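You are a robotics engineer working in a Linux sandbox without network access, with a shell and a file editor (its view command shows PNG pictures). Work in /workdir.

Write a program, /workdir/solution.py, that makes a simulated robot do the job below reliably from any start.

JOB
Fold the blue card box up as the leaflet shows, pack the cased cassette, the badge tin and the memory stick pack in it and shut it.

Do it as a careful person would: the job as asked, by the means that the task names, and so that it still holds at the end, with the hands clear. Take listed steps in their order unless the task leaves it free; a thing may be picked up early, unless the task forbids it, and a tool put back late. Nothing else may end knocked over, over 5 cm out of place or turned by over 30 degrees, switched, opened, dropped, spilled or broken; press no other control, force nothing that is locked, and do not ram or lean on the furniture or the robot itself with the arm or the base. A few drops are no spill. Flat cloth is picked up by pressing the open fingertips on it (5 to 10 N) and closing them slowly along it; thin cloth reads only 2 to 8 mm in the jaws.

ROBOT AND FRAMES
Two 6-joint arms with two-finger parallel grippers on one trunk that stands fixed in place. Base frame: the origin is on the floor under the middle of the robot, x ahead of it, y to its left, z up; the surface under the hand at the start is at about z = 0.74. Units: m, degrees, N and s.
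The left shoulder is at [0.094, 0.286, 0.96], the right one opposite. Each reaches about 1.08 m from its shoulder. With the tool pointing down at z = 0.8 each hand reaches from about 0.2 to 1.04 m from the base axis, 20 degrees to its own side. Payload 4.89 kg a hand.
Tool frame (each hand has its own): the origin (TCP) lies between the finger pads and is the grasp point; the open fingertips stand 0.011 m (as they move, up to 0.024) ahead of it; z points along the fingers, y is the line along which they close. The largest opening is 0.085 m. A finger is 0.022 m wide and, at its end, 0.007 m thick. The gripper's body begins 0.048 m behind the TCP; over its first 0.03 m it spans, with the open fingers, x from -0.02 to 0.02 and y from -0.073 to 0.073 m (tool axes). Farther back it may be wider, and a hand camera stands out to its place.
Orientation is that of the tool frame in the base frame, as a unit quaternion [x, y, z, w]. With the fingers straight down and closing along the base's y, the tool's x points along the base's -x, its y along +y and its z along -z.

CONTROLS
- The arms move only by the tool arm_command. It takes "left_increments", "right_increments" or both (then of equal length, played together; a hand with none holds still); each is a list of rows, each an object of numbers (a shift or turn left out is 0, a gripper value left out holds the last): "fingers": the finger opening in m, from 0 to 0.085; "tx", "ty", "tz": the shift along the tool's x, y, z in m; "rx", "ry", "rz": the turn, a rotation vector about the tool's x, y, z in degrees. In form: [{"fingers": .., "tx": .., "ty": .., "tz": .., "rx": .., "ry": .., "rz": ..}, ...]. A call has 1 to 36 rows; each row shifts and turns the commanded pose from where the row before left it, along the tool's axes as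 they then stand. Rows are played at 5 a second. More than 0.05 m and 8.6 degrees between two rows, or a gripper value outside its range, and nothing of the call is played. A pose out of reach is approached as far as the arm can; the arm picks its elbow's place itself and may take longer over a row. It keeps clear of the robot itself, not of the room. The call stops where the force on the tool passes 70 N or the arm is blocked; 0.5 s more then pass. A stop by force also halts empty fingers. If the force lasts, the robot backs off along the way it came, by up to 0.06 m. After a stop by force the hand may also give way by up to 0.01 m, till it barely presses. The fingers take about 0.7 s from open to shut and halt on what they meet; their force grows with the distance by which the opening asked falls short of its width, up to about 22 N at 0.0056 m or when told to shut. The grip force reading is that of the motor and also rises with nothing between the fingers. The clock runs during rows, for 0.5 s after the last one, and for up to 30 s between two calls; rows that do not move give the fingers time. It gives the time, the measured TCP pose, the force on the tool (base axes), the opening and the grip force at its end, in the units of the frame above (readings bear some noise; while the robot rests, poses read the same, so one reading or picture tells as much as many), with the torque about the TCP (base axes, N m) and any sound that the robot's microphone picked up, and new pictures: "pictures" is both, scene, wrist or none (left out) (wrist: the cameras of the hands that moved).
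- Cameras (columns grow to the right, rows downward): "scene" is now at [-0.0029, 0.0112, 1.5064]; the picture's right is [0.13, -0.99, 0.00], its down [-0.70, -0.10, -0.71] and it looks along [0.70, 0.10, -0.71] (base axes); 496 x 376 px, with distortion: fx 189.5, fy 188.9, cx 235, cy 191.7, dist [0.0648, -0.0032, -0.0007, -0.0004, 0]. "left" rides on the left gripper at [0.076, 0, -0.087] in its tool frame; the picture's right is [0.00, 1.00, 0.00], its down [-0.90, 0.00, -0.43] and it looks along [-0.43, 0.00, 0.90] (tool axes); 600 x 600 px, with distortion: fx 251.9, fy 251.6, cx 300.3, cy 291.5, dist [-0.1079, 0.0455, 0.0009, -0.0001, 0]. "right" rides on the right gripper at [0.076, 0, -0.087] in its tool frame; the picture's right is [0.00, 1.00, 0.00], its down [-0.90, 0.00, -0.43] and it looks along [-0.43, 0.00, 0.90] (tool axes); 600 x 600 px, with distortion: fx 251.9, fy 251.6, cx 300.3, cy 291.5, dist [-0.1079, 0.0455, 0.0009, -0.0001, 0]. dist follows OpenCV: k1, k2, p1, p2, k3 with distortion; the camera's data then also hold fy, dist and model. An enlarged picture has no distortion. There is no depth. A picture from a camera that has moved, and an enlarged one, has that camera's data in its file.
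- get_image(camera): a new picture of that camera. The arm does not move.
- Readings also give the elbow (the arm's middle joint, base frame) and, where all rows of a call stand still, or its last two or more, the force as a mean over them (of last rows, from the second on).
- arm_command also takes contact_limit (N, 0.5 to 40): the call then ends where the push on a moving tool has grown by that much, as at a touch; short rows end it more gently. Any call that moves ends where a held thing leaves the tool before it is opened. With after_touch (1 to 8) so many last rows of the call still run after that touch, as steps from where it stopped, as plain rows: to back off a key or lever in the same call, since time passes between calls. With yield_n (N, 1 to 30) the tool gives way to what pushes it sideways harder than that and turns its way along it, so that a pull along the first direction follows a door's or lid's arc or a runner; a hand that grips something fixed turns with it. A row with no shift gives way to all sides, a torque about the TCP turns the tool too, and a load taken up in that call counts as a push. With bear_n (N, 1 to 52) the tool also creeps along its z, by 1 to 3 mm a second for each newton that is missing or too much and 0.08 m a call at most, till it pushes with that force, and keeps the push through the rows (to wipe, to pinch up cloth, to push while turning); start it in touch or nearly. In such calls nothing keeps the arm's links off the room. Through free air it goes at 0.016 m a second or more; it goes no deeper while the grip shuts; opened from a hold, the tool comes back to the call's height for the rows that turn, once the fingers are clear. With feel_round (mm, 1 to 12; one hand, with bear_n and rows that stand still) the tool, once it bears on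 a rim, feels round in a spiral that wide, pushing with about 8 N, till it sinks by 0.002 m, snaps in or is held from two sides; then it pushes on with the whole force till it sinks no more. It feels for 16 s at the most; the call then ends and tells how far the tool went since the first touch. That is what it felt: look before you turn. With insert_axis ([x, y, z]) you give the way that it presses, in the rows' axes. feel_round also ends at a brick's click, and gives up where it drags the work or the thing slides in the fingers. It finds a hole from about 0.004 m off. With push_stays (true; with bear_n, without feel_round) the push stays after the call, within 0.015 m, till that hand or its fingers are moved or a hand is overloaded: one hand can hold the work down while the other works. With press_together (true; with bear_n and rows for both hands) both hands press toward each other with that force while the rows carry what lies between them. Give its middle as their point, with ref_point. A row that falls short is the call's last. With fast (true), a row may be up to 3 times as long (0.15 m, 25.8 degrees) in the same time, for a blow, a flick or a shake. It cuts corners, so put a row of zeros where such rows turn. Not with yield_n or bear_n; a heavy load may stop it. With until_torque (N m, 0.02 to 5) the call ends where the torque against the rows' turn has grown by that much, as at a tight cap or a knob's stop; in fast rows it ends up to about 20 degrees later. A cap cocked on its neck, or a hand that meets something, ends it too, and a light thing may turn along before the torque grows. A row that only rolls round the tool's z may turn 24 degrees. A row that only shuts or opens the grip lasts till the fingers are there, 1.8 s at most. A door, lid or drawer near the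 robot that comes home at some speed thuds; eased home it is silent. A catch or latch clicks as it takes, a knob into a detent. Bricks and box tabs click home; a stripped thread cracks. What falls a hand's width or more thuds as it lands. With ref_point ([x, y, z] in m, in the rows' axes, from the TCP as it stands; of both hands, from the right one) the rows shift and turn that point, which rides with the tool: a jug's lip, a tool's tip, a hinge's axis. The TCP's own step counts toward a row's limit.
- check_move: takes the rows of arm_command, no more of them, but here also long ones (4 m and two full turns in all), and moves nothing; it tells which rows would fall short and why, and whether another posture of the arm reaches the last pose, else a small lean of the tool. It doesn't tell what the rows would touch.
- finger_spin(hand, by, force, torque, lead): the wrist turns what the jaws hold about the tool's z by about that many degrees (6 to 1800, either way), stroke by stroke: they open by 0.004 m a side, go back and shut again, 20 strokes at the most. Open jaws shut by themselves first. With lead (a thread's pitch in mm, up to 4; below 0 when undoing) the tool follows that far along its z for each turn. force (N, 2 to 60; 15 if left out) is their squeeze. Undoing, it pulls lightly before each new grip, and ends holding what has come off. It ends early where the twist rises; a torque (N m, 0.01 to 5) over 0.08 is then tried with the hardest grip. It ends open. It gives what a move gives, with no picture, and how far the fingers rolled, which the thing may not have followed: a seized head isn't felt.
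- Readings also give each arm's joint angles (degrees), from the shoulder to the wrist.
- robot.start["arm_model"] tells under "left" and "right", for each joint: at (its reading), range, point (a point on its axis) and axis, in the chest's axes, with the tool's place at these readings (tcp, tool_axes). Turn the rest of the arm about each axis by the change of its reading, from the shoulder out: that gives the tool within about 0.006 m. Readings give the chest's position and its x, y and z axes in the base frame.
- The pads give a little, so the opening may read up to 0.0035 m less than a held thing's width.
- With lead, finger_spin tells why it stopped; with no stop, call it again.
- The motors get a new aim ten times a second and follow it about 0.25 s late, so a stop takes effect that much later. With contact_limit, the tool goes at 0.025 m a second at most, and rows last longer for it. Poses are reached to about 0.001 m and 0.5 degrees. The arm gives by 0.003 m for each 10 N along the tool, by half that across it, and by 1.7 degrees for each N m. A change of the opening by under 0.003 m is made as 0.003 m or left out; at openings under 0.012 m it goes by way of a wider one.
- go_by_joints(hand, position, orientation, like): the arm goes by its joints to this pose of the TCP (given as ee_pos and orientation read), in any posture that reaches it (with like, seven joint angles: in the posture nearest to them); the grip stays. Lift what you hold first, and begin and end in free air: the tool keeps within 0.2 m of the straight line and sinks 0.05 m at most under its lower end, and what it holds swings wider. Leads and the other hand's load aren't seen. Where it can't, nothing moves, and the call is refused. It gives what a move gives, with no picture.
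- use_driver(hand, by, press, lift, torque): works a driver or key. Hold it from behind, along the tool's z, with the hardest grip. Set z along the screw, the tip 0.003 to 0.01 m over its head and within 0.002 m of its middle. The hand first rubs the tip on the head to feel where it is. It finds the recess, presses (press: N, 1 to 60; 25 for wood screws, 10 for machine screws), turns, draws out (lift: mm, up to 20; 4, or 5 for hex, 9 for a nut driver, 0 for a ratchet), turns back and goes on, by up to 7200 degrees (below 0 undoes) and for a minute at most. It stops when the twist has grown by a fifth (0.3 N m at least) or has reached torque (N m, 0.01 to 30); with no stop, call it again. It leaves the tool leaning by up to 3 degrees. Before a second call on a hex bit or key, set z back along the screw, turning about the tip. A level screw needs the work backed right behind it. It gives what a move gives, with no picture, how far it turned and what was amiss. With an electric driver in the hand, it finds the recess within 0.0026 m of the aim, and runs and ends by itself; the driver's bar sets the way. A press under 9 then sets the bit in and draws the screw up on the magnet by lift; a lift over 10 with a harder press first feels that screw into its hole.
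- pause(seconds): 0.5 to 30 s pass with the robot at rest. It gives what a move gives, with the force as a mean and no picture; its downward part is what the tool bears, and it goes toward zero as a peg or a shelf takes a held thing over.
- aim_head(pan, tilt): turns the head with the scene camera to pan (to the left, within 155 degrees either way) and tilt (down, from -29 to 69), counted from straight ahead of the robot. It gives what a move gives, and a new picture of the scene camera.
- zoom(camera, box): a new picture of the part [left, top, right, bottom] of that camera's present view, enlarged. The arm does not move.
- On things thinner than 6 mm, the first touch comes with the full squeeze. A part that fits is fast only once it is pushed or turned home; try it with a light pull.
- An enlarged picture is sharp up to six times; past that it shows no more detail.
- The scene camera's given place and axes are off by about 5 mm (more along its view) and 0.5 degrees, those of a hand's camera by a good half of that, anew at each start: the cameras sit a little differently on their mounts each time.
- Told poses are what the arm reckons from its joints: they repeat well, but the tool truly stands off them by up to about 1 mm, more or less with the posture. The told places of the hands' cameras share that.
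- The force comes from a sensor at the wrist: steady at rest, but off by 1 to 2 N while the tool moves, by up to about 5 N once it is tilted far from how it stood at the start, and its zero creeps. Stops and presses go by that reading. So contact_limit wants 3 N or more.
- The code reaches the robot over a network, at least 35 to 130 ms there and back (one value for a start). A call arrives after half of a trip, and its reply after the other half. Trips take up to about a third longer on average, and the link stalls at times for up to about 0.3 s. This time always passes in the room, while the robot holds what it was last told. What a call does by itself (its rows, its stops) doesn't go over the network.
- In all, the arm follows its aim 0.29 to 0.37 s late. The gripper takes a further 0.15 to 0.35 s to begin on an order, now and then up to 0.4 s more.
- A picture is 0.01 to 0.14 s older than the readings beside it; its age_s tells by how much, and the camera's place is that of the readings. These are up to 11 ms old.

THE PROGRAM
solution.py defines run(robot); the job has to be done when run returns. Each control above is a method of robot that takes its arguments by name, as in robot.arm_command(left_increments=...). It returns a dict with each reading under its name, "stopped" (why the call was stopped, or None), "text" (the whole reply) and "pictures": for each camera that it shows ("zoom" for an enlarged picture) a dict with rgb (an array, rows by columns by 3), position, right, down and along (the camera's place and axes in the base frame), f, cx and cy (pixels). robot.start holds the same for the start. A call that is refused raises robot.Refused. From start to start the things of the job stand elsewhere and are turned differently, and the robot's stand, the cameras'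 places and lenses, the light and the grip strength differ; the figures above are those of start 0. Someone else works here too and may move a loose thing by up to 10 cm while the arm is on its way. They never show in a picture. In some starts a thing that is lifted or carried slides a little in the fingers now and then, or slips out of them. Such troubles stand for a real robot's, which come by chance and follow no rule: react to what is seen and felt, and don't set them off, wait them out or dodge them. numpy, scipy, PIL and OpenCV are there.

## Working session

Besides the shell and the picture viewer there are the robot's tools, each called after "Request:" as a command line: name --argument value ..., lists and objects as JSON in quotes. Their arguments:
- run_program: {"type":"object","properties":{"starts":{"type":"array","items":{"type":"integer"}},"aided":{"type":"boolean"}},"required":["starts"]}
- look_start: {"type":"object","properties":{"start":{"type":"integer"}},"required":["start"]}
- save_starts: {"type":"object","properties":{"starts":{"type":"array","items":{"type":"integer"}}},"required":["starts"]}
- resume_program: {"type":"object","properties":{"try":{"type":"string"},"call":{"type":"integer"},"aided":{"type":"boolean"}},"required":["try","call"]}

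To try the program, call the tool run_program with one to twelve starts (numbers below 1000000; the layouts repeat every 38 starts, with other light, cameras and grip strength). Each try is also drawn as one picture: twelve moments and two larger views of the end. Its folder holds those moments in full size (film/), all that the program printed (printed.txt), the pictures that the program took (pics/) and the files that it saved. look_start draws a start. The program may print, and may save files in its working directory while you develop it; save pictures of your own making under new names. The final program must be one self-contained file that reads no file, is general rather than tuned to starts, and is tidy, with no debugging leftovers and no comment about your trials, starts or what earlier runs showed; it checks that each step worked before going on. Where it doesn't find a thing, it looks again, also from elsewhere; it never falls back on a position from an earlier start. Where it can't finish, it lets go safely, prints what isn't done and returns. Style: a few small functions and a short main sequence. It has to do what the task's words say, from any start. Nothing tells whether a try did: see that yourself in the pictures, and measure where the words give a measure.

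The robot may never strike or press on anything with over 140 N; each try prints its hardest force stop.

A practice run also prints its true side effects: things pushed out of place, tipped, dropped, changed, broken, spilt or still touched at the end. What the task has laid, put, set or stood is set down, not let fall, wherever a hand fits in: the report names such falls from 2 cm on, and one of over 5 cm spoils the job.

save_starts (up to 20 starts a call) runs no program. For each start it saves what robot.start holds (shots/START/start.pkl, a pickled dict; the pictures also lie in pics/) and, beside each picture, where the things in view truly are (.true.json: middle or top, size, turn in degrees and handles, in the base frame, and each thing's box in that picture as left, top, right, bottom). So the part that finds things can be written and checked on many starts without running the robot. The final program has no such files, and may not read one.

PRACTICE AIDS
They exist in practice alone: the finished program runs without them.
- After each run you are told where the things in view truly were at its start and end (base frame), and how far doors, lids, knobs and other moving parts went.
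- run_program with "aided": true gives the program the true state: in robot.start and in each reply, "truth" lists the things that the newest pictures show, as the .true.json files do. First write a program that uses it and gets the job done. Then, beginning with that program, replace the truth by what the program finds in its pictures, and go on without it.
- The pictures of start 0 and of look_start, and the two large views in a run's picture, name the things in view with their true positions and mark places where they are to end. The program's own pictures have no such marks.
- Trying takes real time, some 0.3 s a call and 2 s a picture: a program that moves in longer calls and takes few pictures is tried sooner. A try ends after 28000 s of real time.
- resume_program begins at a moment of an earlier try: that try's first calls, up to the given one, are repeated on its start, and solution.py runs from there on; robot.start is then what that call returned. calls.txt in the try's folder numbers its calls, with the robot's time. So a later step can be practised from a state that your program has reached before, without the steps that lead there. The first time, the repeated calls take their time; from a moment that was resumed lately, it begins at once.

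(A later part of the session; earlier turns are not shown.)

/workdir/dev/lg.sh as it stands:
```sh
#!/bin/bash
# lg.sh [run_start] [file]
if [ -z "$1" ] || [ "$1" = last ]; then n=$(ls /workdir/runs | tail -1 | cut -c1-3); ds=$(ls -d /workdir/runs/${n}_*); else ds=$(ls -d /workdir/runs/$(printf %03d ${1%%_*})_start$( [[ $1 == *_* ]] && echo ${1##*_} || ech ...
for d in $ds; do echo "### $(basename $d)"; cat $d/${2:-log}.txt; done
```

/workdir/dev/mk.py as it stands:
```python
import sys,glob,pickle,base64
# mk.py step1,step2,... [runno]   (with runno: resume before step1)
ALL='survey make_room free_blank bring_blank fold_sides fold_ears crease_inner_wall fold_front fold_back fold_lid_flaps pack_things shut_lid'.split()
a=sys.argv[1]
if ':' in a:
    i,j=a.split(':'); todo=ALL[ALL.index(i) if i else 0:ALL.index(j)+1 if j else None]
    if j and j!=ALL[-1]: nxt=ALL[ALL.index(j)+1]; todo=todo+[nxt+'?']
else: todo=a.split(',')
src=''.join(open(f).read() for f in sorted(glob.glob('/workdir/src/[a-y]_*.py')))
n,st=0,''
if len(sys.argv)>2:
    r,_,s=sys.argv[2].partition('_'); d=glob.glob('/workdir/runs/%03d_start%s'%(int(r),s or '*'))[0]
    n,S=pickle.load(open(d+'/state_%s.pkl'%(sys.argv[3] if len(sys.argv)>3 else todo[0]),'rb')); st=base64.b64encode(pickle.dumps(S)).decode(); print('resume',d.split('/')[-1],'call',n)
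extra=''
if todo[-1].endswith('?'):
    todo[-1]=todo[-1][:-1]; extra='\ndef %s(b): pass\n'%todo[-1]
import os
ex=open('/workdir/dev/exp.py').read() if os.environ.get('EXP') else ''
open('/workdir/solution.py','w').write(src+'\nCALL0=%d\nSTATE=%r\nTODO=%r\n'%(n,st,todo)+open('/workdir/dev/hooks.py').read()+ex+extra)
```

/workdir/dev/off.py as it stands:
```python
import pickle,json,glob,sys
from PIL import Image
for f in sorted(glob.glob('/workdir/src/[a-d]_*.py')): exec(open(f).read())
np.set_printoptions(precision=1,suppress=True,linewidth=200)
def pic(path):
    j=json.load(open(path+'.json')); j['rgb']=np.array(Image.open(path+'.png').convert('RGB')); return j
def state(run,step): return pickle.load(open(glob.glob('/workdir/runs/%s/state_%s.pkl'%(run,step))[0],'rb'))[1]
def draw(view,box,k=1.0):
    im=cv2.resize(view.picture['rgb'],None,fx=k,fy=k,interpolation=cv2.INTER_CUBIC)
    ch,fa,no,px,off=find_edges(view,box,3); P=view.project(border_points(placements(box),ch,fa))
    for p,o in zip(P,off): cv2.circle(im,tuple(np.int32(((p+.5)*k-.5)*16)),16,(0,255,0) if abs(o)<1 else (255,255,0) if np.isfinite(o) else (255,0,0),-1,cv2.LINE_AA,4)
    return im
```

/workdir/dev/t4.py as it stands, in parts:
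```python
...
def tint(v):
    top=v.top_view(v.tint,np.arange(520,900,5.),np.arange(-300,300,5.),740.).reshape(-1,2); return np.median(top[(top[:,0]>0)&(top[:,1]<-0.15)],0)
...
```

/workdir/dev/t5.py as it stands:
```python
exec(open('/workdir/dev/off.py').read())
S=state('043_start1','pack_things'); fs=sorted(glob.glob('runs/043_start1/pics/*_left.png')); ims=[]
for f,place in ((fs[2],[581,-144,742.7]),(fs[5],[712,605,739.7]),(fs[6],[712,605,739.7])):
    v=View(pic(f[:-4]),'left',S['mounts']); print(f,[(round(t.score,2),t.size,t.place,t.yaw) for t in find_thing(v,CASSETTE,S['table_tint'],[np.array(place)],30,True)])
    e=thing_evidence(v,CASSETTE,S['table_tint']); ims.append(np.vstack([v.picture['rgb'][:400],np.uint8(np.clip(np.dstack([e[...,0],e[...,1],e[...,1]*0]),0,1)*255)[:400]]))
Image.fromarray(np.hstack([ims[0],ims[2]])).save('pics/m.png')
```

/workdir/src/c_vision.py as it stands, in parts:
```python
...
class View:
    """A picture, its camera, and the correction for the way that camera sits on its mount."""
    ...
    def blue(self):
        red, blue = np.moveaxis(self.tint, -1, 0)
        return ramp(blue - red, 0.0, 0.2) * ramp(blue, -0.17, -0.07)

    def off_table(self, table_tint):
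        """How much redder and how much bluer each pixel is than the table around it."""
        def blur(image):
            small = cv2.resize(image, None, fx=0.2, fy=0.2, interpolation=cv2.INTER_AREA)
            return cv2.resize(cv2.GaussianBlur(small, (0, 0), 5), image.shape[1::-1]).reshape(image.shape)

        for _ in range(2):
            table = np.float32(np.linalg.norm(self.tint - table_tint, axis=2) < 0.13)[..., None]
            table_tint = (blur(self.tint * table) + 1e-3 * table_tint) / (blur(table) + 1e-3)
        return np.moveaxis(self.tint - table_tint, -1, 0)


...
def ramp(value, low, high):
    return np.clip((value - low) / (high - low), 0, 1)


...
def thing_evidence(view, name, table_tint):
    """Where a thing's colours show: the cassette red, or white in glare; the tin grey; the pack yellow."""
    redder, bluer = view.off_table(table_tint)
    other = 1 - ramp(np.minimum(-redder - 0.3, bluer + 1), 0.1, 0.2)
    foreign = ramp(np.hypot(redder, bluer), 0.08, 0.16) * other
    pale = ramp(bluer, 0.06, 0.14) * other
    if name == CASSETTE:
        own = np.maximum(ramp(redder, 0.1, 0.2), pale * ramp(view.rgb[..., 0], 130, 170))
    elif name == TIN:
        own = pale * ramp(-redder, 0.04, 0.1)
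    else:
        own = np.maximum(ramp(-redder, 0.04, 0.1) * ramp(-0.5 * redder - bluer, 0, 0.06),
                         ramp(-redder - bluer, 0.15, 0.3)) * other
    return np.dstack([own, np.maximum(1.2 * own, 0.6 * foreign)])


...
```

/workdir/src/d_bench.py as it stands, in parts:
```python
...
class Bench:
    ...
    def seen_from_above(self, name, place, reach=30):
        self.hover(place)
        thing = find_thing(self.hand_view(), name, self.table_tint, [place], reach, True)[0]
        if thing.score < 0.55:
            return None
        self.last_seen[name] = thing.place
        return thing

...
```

View /workdir/pics/m.png

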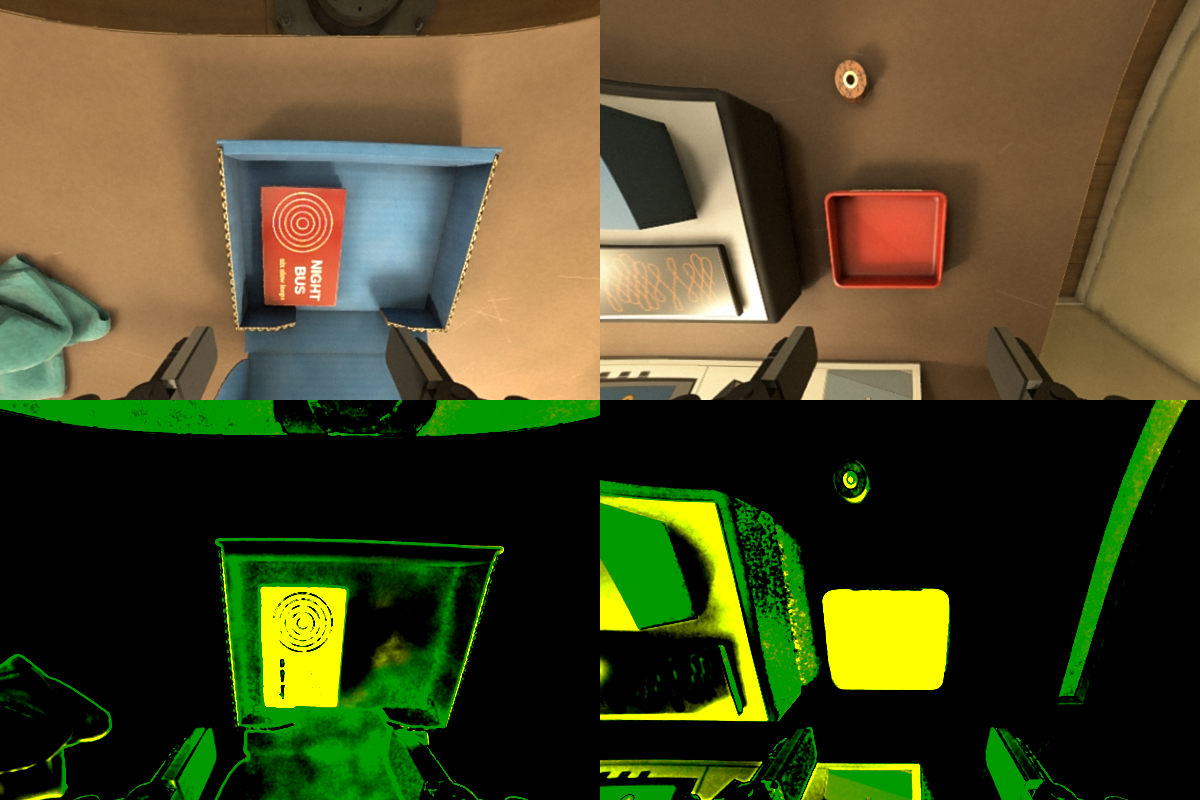

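```bash
cd /workdir; python3 - <<'E'
s=open('src/c_vision.py').read()
s=s.replace('''            table = np.float32(np.linalg.norm(self.tint - table_tint, axis=2) < 0.13)[..., None]
            table_tint = (blur(self.tint * table) + 1e-3 * table_tint) / (blur(table) + 1e-3)
''','''            table = np.float32(np.linalg.norm(self.tint - table_tint, axis=2) < 0.13)
            table = cv2.erode(table, np.ones((3, 3)))[..., None]
            table_tint = (blur(self.tint * table) + 0.03 * table_tint) / (blur(table) + 0.03)
''')
open('src/c_vision.py','w').write(s)
E
cat >> dev/t5.py <<'E'
v=View(pic(fs[2][:-4]),'left',S['mounts']); r,b=v.off_table(S['table_tint']); print(S['table_tint']*100)
for p in ((400,200),(400,280),(240,220),(330,350),(450,250),(150,200),(30,300)): print(p,v.picture['rgb'][p[1],p[0]],v.tint[p[1],p[0]]*100,round(r[p[1],p[0]],2),round(b[p[1],p[0]],2))
E
python3 dev/t5.py
```

```text
runs/043_start1/pics/623_left.png [(0.54, (109, 70, 17), array([ 581.8, -143.2,  742.7]), np.float64(-1.0)), (0.26, (109, 17, 70), array([ 575. , -126. ,  742.7]), np.float64(-1.0))]
runs/043_start1/pics/634_left.png [(0.0, (109, 17, 70), array([735.2, 627.5, 739.7]), np.float64(67.0)), (0.0, (109, 70, 17), array([655.8, 548.8, 739.7]), np.float64(-9.0))]
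runs/043_start1/pics/638_left.png [(0.62, (109, 70, 17), array([703.8, 605. , 739.7]), np.float64(-90.0)), (0.4, (109, 17, 70), array([727. , 614.8, 739.7]), np.float64(-90.0))]
[ 25. -36.]
(400, 200) [137 181 200] [-26.9   9.8] -0.51 0.46
(400, 280) [ 85 107 117] [-21.    8.1] -0.45 0.45
(240, 220) [ 88 100 104] [-12.8   3.9] -0.38 0.43
(330, 350) [ 89 112 120] [-21.5   6.8] -0.46 0.43
(450, 250) [66 86 99] [-24.   12.5] -0.49 0.53
(150, 200) [180 136  89] [ 26.5 -40.9] 0.0 0.0
(30, 300) [112 144 116] [-23.7 -20.1] -0.51 0.19
```

```bash
cd /workdir; python3 - <<'E'
s=open('src/c_vision.py').read()
s=s.replace("other = 1 - ramp(np.minimum(-redder - 0.3, bluer + 1), 0.1, 0.2)","other = 1 - np.maximum(view.blue(), ramp(-redder, 0.4, 0.5))")
open('src/c_vision.py','w').write(s)
s=open('src/d_bench.py').read()
s=s.replace("        if thing.score < 0.55:\n","        if thing.score < (0.72 if thing.size[1] > 60 else 0.55):     # any broad red thing half fits a flat cassette\n")
open('src/d_bench.py','w').write(s)
E
python3 dev/t5.py | head -3; python3 dev/mk.py pack_things: 43
```

```text
runs/043_start1/pics/623_left.png [(0.81, (109, 70, 17), array([ 581.8, -143.2,  742.7]), np.float64(-1.0)), (0.39, (109, 17, 70), array([ 580.2, -126. ,  742.7]), np.float64(-1.0))]
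runs/043_start1/pics/634_left.png [(0.0, (109, 17, 70), array([752.5, 638. , 739.7]), np.float64(45.0)), (0.0, (109, 70, 17), array([655.8, 548.8, 739.7]), np.float64(-9.0))]
runs/043_start1/pics/638_left.png [(0.62, (109, 70, 17), array([703.8, 605. , 739.7]), np.float64(-90.0)), (0.4, (109, 17, 70), array([727. , 614.8, 739.7]), np.float64(-90.0))]
resume 043_start1 call 542
```

Request:
resume_program --try "043_start1" --call 542 --aided true

```text
start 1: the program ran to its end; ended at 1349 s after 108 calls; force stops 0; side effects: none; picture: runs/044_start1/film.png
truly, at the start (base frame, m): blue card box middle [0.652, -0.135, 0.741], turned 103.0 degrees; cased cassette middle [0.726, 0.155, 0.775], turned 18.0 degrees; blue card box inside top [0.65, -0.136, 0.743], turned 103.0 degrees; badge tin middle [0.518, 0.165, 0.749], turned 70.0 degrees; memory stick pack middle [0.603, 0.105, 0.748], turned 70.0 degrees; cover nut middle [0.654, 0.39, 0.855], turned -90.0 degrees; head cover middle [0.654, 0.39, 0.827], turned -90.0 degrees; tape echo mix knob middle [0.6, 0.306, 0.778], turned to 135.0 degrees (shut 0.0, open 270.0); tape echo repeat knob middle [0.6, 0.348, 0.778], turned to 135.0 degrees (shut 0.0, open 270.0); tape echo time knob middle [0.6, 0.39, 0.778], turned to 135.0 degrees (shut 0.0, open 270.0); tape echo middle [0.689, 0.39, 0.8], turned -90.0 degrees; blue card box left lid wing middle [0.486, -0.286, 0.741], turned to 0.0 degrees (shut 90.0, open 0.0); blue card box lid middle [0.464, -0.179, 0.741], turned to -0.0 degrees (shut 90.0, open 0.0); blue card box left back ear middle [0.583, -0.274, 0.741], turned to 0.0 degrees (shut 90.0, open 0.0); blue card box back wall middle [0.555, -0.158, 0.741], turned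 to -0.0 degrees (shut 90.0, open 0.0); blue card box lid flap middle [0.377, -0.2, 0.741], turned to -0.0 degrees (shut 90.0, open 0.0)
truly, at the end (base frame, m): blue card box middle [0.574, -0.104, 0.741], turned -94.0 degrees; cased cassette middle [0.576, -0.149, 0.751], turned -4.0 degrees; blue card box inside top [0.576, -0.104, 0.743], turned -94.0 degrees; badge tin middle [0.612, -0.065, 0.752], turned 66.0 degrees; memory stick pack middle [0.55, -0.061, 0.751], turned -94.0 degrees; blue card box left side middle [0.581, -0.008, 0.764], turned to 89.6 degrees (shut 90.0, open 0.0); blue card box left lid wing middle [0.583, -0.012, 0.767], turned to 87.6 degrees (shut 90.0, open 0.0); blue card box right lid wing middle [0.57, -0.197, 0.767], turned to 87.6 degrees (shut 90.0, open 0.0); blue card box right side middle [0.568, -0.2, 0.764], turned to 89.8 degrees (shut 90.0, open 0.0); blue card box right back ear middle [0.642, -0.18, 0.764], turned to 90.1 degrees (shut 90.0, open 0.0); tape echo mix knob middle [0.6, 0.306, 0.778], turned to 135.0 degrees (shut 0.0, open 270.0); blue card box left back ear middle [0.651, -0.038, 0.764], turned to 91.3 degrees (shut 90.0, open 0.0); teal t-shirt middle [0.675, -0.508, 0.766], its own corners (two of the hem, then the upper outer ends) [[0.62, -0.531, 0.746], [0.645, -0.484, 0.742], [0.684, -0.542, 0.741], [0.673, -0.362, 0.747]], the middle of its top edge [0.714, -0.47, 0.742], 20% lying open; blue card box lid middle [0.579, -0.104, 0.785], turned to 91.2 degrees (shut 90.0, open 0.0); blue card box wall top middle [0.501, -0.099, 0.787], turned to 88.3 degrees (shut 90.0, open 0.0); blue card box inner wall middle [0.505, -0.099, 0.765], turned to 90.8 degrees (shut 90.0, open 0.0)
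truly, parts that move: tape echo mix knob turns from 0 (shut) to 270 (open) degrees: 135 at the start, 135 to 135 on the way, 135 at the end; tape echo repeat knob turns from 0 (shut) to 270 (open) degrees: 135 at the start, 135 to 135 on the way, 135 at the end; tape echo time knob turns from 0 (shut) to 270 (open) degrees: 135 at the start, 135 to 135 on the way, 135 at the end; blue card box left lid wing turns from 90 (shut) to 0 (open) degrees: 0 at the start, 0 to 107.7 on the way, 87.6 at the end; blue card box lid turns from 90 (shut) to 0 (open) degrees: -0 at the start, -0.5 to 91.2 on the way, 91.2 at the end; blue card box left back ear turns from 90 (shut) to 0 (open) degrees: 0 at the start, 0 to 92.5 on the way, 91.3 at the end; blue card box back wall turns from 90 (shut) to 0 (open) degrees: -0 at the start, -0.6 to 90.6 on the way, 90.4 at the end; blue card box lid flap turns from 90 (shut) to 0 (open) degrees: -0 at the start, -0 to 137.1 on the way, 89.1 at the end
```

```bash
cd /workdir; dev/lg.sh last | grep -v "held thing left" | cut -c1-190
```

```text
### 044_start1
542 == pack_things t=0
546 above cased 0.72 (109, 17, 70) [490.5 390.8] 1 T (array([489., 391., 775.]), 0.0, 90) 
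550 pick True w17.3
554 down L[35,6,40]F[1,1,3]w17 R[385,-273,299]F[-0,1,1]w85 | 574,-116,-90,0 bw=39 fw=89 iw=90 lbe=91 lfe=90 ls=90 lid=-0 rbe=89 rfe=90 rs=90 wt=89
559 look 0.73 574.2,-106.3,-90.9 T(574,-106,-91,0)
561 above cased 0.80 (109, 70, 17) [ 578.8 -150.9] 0 T (array([ 577., -150.,  751.]), -1.0, 0) 
565 above badge 0.94 (51, 51, 18) [489.  301.5] 0 T (array([489., 302., 749.]), 70.0, 0) 
569 pick False w73.1
572 look 0.73 574.3,-106.4,-90.9 T(574,-106,-91,0)
574 above badge None T (array([462., 376., 749.]), 69.0, 0) [608.9 -66.  742.7]
578 above badge 0.93 (51, 51, 18) [462.8 375. ] 0 T (array([462., 376., 749.]), 69.0, 0) 
582 pick True w50.7
586 down L[-42,33,6]F[-0,1,1]w51 R[398,-268,301]F[0,1,1]w85 | 574,-106,-91,0 bw=39 fw=89 iw=90 lbe=91 lfe=90 ls=90 lid=-0 rbe=89 rfe=90 rs=90 wt=89
590 look 0.73 574.2,-106.4,-90.9 T(574,-106,-91,0)
592 above badge 0.66 (51, 51, 18) [608.1 -64.4] 0 T (array([609., -65., 752.]), 69.0, 0) 
596 above memor 0.88 (78, 34, 17) [489.8 210.8] 0 T (array([489., 210., 748.]), 0.0, 0) 
600 pick True w33.7
604 down L[-42,-26,7]F[-1,-0,1]w34 R[397,-270,299]F[0,1,1]w85 | 574,-106,-91,0 bw=39 fw=89 iw=90 lbe=91 lfe=90 ls=90 lid=-0 rbe=89 rfe=90 rs=90 wt=89
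608 look 0.73 574.3,-106.3,-90.9 T(574,-106,-91,0)
610 above memor 0.83 (78, 34, 17) [549.9 -63.5] -91 T (array([549., -64., 751.]), -91.0, 0) 
610 == shut_lid t=1229
612 look 0.73 574.3,-106.3,-90.9 T(574,-106,-91,0) bw=38
628 wings L[-63,25,134]F[-10,2,1]w58 R[63,25,133]F[11,0,1]w58 | 570,-106,-91,0 bw=87 lbe=91 llw=107 ls=90 lid=31 lf=81 rbe=90 rfe=90 rlw=105 rs=90 wt=88
631 in L[-62,-5,105]F[-11,1,1]w58 R[62,-6,104]F[12,1,1]w58 | 573,-106,-91,0 lbe=91 lfe=90 llw=108 ls=90 lid=52 lf=81 rbe=90 rfe=90 rlw=107 rs=90 wt=88
634 68 L[-81,-17,83]F[-0,-0,2]w55 R[80,-17,83]F[0,1,1]w56 | 571,-102,-91,0 lbe=91 lfe=90 llw=87 ls=90 lid=66 lf=81 rbe=90 rfe=90 rlw=88 rs=90 wt=88
637 poked L[-30,-70,66]F[0,-2,-1]w0 R[80,-17,83]F[1,2,3]w56 | 572,-102,-92,0 fw=89 iw=91 lfe=90 llw=87 lid=66 lf=101 rbe=90 rfe=90 rlw=88 rs=90 wt=88
639 80 L[-30,-70,57]F[-1,-2,-0]w0 R[81,-22,64]F[-0,3,4]w57 | 574,-104,-94,0 fw=89 iw=91 lfe=90 llw=87 lid=77 lf=97 rbe=90 rfe=90 rlw=88 rs=90 wt=88
643 down L[-30,-116,86]F[0,-0,-1]w0 R[81,-23,41]F[0,1,3]w56 | 574,-104,-94,0 bw=90 fw=89 iw=91 lfe=90 lid=91 lf=89 rbe=90 rfe=90 rlw=88 rs=90 wt=88
648 look 0.67 574.4,-104.4,-93.9 T(574,-104,-94,0) lid=89/91
650 end L[-228,-17,170]F[0,0,1]w0 R[230,16,170]F[-1,1,1]w0 | 574,-104,-94,0 lbe=91 lfe=90 llw=88 ls=90 lid=91 rbe=90 rfe=90 rlw=88 rs=90
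650 done t=1349
```

```bash
cd /workdir; ls; wc -l src/*.py dev/*.py; cat src/a_core.py src/b_model.py
```

```text
__pycache__
dev
pics
runs
shots
solution.py
src
start0
summ.py
   214 src/a_core.py
    96 src/b_model.py
   218 src/c_vision.py
   179 src/d_bench.py
    73 src/e_things.py
   122 src/f_start.py
   131 src/g_fold.py
   115 src/h_front.py
   140 src/i_lid.py
    50 src/j_pack.py
    11 dev/e1.py
     3 dev/e10.py
     6 dev/e11.py
     5 dev/e12.py
    13 dev/e13.py
     3 dev/e14.py
     5 dev/e15.py
     4 dev/e16.py
     7 dev/e17.py
     6 dev/e18.py
     3 dev/e19.py
    19 dev/e2.py
     9 dev/e3.py
    25 dev/e4.py
    19 dev/e5.py
     3 dev/e6.py
    25 dev/e7.py
    36 dev/e8.py
     7 dev/e9.py
    25 dev/exp.py
    25 dev/exp_shirt.py
    63 dev/f1.py
    61 dev/f2.py
    73 dev/f3.py
    95 dev/f4.py
    26 dev/f5.py
    73 dev/hooks.py
    29 dev/ik.py
    15 dev/lay.py
   114 dev/lib0.py
    19 dev/mk.py
    17 dev/mont.py
    12 dev/off.py
    26 dev/t1.py
    32 dev/t2.py
    21 dev/t3.py
    23 dev/t4.py
     8 dev/t5.py
    26 dev/vis0.py
    52 dev/x1.py
    11 dev/x2.py
  2393 total
"""Fold the blue card box, pack the cassette, the badge tin and the memory stick pack, and shut it.

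Lengths are in mm and angles in degrees. The box's frame has its origin on the table under the
middle of the base, with u to the right and v toward the lid. Card springs back, so every crease
is bent past its goal, held there, and then measured with the scene camera.
"""
import re
from collections import namedtuple

import cv2
import numpy as np
from scipy.optimize import least_squares
from scipy.spatial.transform import Rotation

X, Y, Z = np.eye(3)
LEFT, RIGHT = -1, 1
NAME = {LEFT: 'left', RIGHT: 'right'}
CARD = 3.0                       # thickness of the card
WIDE = 85                        # the jaws' largest opening
FINGER = 10.3                    # half the width of a finger
STIFFNESS = 3.3                  # N for each mm that a pressing hand is overdriven, at the most

Pose = namedtuple('Pose', 'position rotation opening', defaults=(None, None, None))


class Trouble(Exception):
    """A step cannot be finished."""


# ------------------------------------------------------------------ geometry

def cos(angle):
    return np.cos(np.radians(angle))


def sin(angle):
    return np.sin(np.radians(angle))


def unit(vector):
    return vector / np.linalg.norm(vector, axis=-1, keepdims=True)


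def turn(axis, angle):
    return Rotation.from_rotvec(np.multiply(axis, angle), degrees=True).as_matrix()


def nearest(angle, reference, period=360):
    return reference + (angle - reference + period / 2) % period - period / 2


def attitude(spin=0, lean=0, toward=0):
    """Fingers down, the hand's back leaning toward an azimuth (0: +u, 90: +v).

    At spin 0 the jaws close along u and the camera is on the -v side; at +90 it is on the +u side.
    """
    return turn(turn(Z, toward) @ Y, lean) @ turn(Z, spin + 90) @ np.diag([-1.0, 1, -1])


def finger_reach(opening):
    """How far the fingertips stand ahead of the tool point at this opening."""
    return np.sqrt(57.15 ** 2 - (opening / 2 - 5.5) ** 2) - 32.6


class Frame:
    """A level frame on the table."""

    def __init__(self, origin, yaw):
        self.origin, self.yaw, self.axes = np.array(origin, float), yaw, turn(Z, yaw)

    def point(self, u, v, z=0):
        return self.origin + self.axes @ [u, v, z]

    def local(self, point):
        return (point - self.origin) @ self.axes

    def tip(self, u, v, z, held, opening=0, shaped=None):
        """The pose that puts the fingertips (as they stand at the opening `shaped`) at u, v, z."""
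        rotation = self.axes @ held
        reach = finger_reach(opening if shaped is None else shaped)
        return Pose(self.point(u, v, z) - rotation[:, 2] * reach, rotation, opening)


def raised(pose, height):
    return pose._replace(position=pose.position + Z * height)


def abreast(pose, start, end):
    """The pose on the line from start to end that is nearest to this one."""
    way = end.position - start.position
    share = (pose.position - start.position) @ way / (way @ way + 1e-9)
    swing = Rotation.from_matrix(end.rotation @ start.rotation.T).as_rotvec(degrees=True)
    return Pose(start.position + share * way, turn(swing, np.clip(share, -1, 1)) @ start.rotation)


# ------------------------------------------------------------------ arms

class Arms:
    """Drives the hands through absolute poses and keeps the robot's last reply."""

    def __init__(self, robot):
        self.robot, self.reply, self.heard = robot, robot.start, ''
        self.take_stock()

    def take_stock(self):
        self.aim = {hand: self.pose(hand) for hand in NAME}

    def pose(self, hand):
        return Pose(1000 * np.array(self.reply[NAME[hand] + '_ee_pos']),
                    Rotation.from_quat(self.reply[NAME[hand] + '_orientation']).as_matrix())

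    def force(self, hand):
        return np.array(self.reply[NAME[hand] + '_wrist_force'])

    def opening(self, hand):
        return 1000 * self.reply[NAME[hand] + '_width']

    def fingertip(self, hand):
        position, rotation, _ = self.pose(hand)
        return position + rotation[:, 2] * finger_reach(self.opening(hand))

    def wait(self, seconds):
        self.reply = self.robot.pause(seconds=seconds)

    def grip(self, hand, opening):
        self.move({hand: [Pose(opening=opening)] * 3})

    def push(self, hand, pose, way, force):
        """From the free pose where the hand is, on to `pose` and along `way` until it pushes with this force."""
        zero, depth = self.force(hand), 0
        for _ in range(6):
            missing = force + (self.force(hand) - zero) @ way
            if missing < 0.07 * force:
                break
            depth = min(depth + missing / STIFFNESS, 26)
            self.move({hand: pose._replace(position=pose.position + way * depth)}, step=3)
        return missing < 0.3 * force

    def press(self, hand, pose, force):
        """Come down on what lies under `pose` and bear on it."""
        self.move({hand: raised(pose, 9)})
        if not self.push(hand, pose, -Z, force):
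            raise Trouble('nothing was felt under the %s hand' % NAME[hand])

    def lift(self, hand, height, step=15):
        """Raise the fingertips to a height in the base frame."""
        rise = height - self.aim[hand].position[2] - self.aim[hand].rotation[2, 2] * finger_reach(self.opening(hand))
        if rise > 1:
            self.move({hand: raised(self.aim[hand], rise)._replace(opening=None)}, step=step)

    def rows(self, paths, step, twist):
        """Split the hands' waypoints into rows of equal number that are short enough."""
        rows, at = {hand: [] for hand in paths}, dict(self.aim)
        for i in range(max(map(len, paths.values()))):
            legs = {}
            for hand, path in paths.items():
                goal = path[i] if i < len(path) else Pose()
                shift = 0 * Z if goal.position is None else goal.position - at[hand].position
                swing = 0 * Z if goal.rotation is None else Rotation.from_matrix(
                    goal.rotation @ at[hand].rotation.T).as_rotvec(degrees=True)
                legs[hand] = shift, swing, goal.opening
            count = int(np.ceil(max(max(np.linalg.norm(shift) / step, np.linalg.norm(swing) / twist, 0.5)
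                                    for shift, swing, _ in legs.values()) - 1e-6))
            for hand, (shift, swing, opening) in legs.items():
                rows[hand] += [Pose(at[hand].position + shift * k, turn(swing, k) @ at[hand].rotation, opening)
                               for k in np.arange(1, count + 1) / count]
                at[hand] = rows[hand][-1]
        return rows

    def increments(self, hand, poses):
        result, at = [], self.aim[hand]
        for pose in poses:
            shift = (pose.position - at.position) @ at.rotation / 1000
            swing = Rotation.from_matrix(at.rotation.T @ pose.rotation).as_rotvec(degrees=True)
            result.append(dict(zip(('tx', 'ty', 'tz', 'rx', 'ry', 'rz'), map(float, [*shift, *swing]))))
            if pose.opening is not None:
                result[-1]['fingers'] = float(np.clip(pose.opening, 0, WIDE)) / 1000
            at = pose
        return result

    def move(self, paths, step=40, twist=8, limit=None, carrying=False):
        """Move through the waypoints. Gives 'touch' at the force limit, 'lost' if the load goes, else None."""
        paths = {hand: [path] if isinstance(path, Pose) else list(path) for hand, path in paths.items()}
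        rows, restarts = self.rows(paths, step, twist), 0
        options = {'contact_limit': limit} if limit else {}
        while any(rows.values()):
            now = {hand: poses[:36] for hand, poses in rows.items()}
            self.reply = self.robot.arm_command(pictures='none', **options, **{
                NAME[hand] + '_increments': self.increments(hand, poses) for hand, poses in now.items()})
            self.heard += ''.join(line for line in self.reply['text'].splitlines() if line.startswith('heard'))
            stop, aim = self.reply['stopped'], self.aim
            if not stop:
                for hand, poses in now.items():
                    aim[hand], rows[hand] = poses[-1], rows[hand][36:]
                    if (NAME[hand] + ' hand out of reach' in self.reply['text']
                            and np.linalg.norm(self.pose(hand).position - poses[-1].position) > 4):
                        aim[hand] = self.pose(hand)
                continue
            done = int(re.search(r'row (\d+)|$', stop)[1] or 1) - 1
            self.take_stock()
            if "row's line" in stop:
                for hand, poses in now.items():
                    self.aim[hand] = abreast(self.aim[hand], ([aim[hand]] + poses)[done], poses[done])
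                return 'touch'
            if 'held thing left' not in stop:
                raise Trouble('an arm was stopped: ' + stop)
            if carrying:
                return 'lost'
            # Card that slides out from between open jaws also ends a call: go on from there.
            restarts += 1
            if restarts > 40:
                raise Trouble('an arm keeps being stopped: ' + stop)
            rows = self.rows({hand: rows[hand][done:] if hand in rows else [aim[hand]] for hand in NAME}, 40, 8)
        return None


# ------------------------------------------------------------------ the blank, as the leaflet draws it

def both_ways(half):
    """A panel that is symmetric about v, from its right half; its first edge is its hinge."""
    return [(-half[0][0], half[0][1])] + half + [(-u, v) for u, v in half[:0:-1]]


def blank_panels():
    """For each panel its parent and its flat outline, which begins with the hinge."""
    panels = {
        'base': (None, both_ways([(96.5, -76.5), (96.5, 76.5)])),
        'front wall': ('base', both_ways([(98.7, -76.5), (98.7, -122)])),
        'wall top': ('front wall', both_ways([(94.5, -122), (94.5, -128.3)])),
        'inner wall': ('wall top', both_ways([(94.5, -128.3), (91.5, -172.5)])),
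        'back wall': ('base', both_ways([(97.5, 76.5), (97.5, 122.3)])),
        'lid': ('back wall', both_ways([(93.3, 122.3), (93.3, 265.5)])),
        'flap': ('lid', both_ways([(87.7, 265.5), (77, 303.3)]))}
    for s, name in NAME.items():
        for part, parent, outline in (
                ('side', 'base', [(96.5, -73.5), (96.5, 73.5), (142, 73.5), (142, -73.5)]),
                ('front ear', name + ' side',
                 [(100.5, -73.5), (140.7, -73.5), (140.7, -112), (130.5, -132.5), (100.5, -132.5)]),
                ('back ear', name + ' side',
                 [(100.5, 73.5), (140.7, 73.5), (140.7, 105), (130.5, 125.5), (100.5, 125.5)]),
                ('wing', 'lid', [(93.3, 128), (93.3, 259), (130.3, 245), (130.3, 169), (125, 158),
                                 (117, 144), (108, 135), (100, 130)])):
            panels[f'{name} {part}'] = parent, [(s * u, v) for u, v in outline]
    return {name: (parent, np.array([(u, v, CARD / 2) for u, v in outline]))
            for name, (parent, outline) in panels.items()}


def outward(outline):
    """The outward normals of a convex outline's edges."""
    normals = unit(np.cross(np.roll(outline, -1, 0) - outline, Z))
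    return normals * np.sign(normals[0] @ (outline[0] - outline.mean(0)))


def within(name, points):
    return (points @ NORMALS[name].T < (PANELS[name][1] * NORMALS[name]).sum(1)).all(1)


def border_samples():
    """Points along every panel's border: panel, place, outward normal, and whether it is a cut edge."""
    samples = [(name, a + (b - a) * t, normal) for name, (_, outline) in PANELS.items()
               for a, b, normal in zip(outline, np.roll(outline, -1, 0), NORMALS[name])
               for t in np.linspace(0, 1, int(np.linalg.norm(b - a) / 5) + 2)[1:-1]]
    names, points, normals = map(np.array, zip(*samples))
    cut = ~np.any([within(name, points + normals) for name in PANELS], 0)
    return names, points + 0.7 * normals * ~cut[:, None], normals, cut


PANELS = blank_panels()
NORMALS = {name: outward(outline) for name, (_, outline) in PANELS.items()}
OWNER, BORDER, BORDER_NORMAL, IS_CUT = border_samples()
MIDDLE = 65                      # v of the flat blank's middle
RIM = 47.5                       # height of the folded walls


def placements(box):
    """Each panel's rotation and shift, for a box given by x, y, z, yaw and its crease angles.

    'base' is the tray's tilt about the back crease; like 'back wall' it counts from the table.
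    """
    def hinged(parent, pivot, rotation):
        return parent[0] @ rotation, parent[1] + parent[0] @ (pivot - rotation @ pivot)

    level = turn(Z, box['yaw']), np.array([box['x'], box['y'], box['z']])
    placed = {'base': hinged(level, PANELS['back wall'][1][0], turn(X, -box['base']))}
    for name, (parent, outline) in PANELS.items():
        if parent:
            placed[name] = hinged(level if name == 'back wall' else placed[parent], outline[0],
                                  turn(np.cross(Z, NORMALS[name][0]), box[name]))
    return placed


def carried_by(name):
    """A panel and those that swing with it."""
    return [name] + [other for child, (parent, _) in PANELS.items()
                     if parent == name and child != 'back wall' for other in carried_by(child)]


def panel_corners(box):
    return [PANELS[name][1] @ rotation.T + shift for name, (rotation, shift) in placements(box).items()]


def first_hit(placed, eye, points):
    """How far before each point the line of sight from the eye meets card (-inf: nowhere)."""
    before = np.full(len(points), -np.inf)
    for name, (rotation, shift) in placed.items():
        start, rays = (eye - shift) @ rotation, unit(points - eye) @ rotation
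        length = (CARD / 2 + np.sign(start[2] - CARD / 2) * CARD / 2 - start[2]) / (rays[:, 2] + 1e-12)
        hit = within(name, start + rays * length[:, None])
        before[hit] = np.maximum(before, np.linalg.norm(points - eye, axis=1) - length)[hit]
    return before
```

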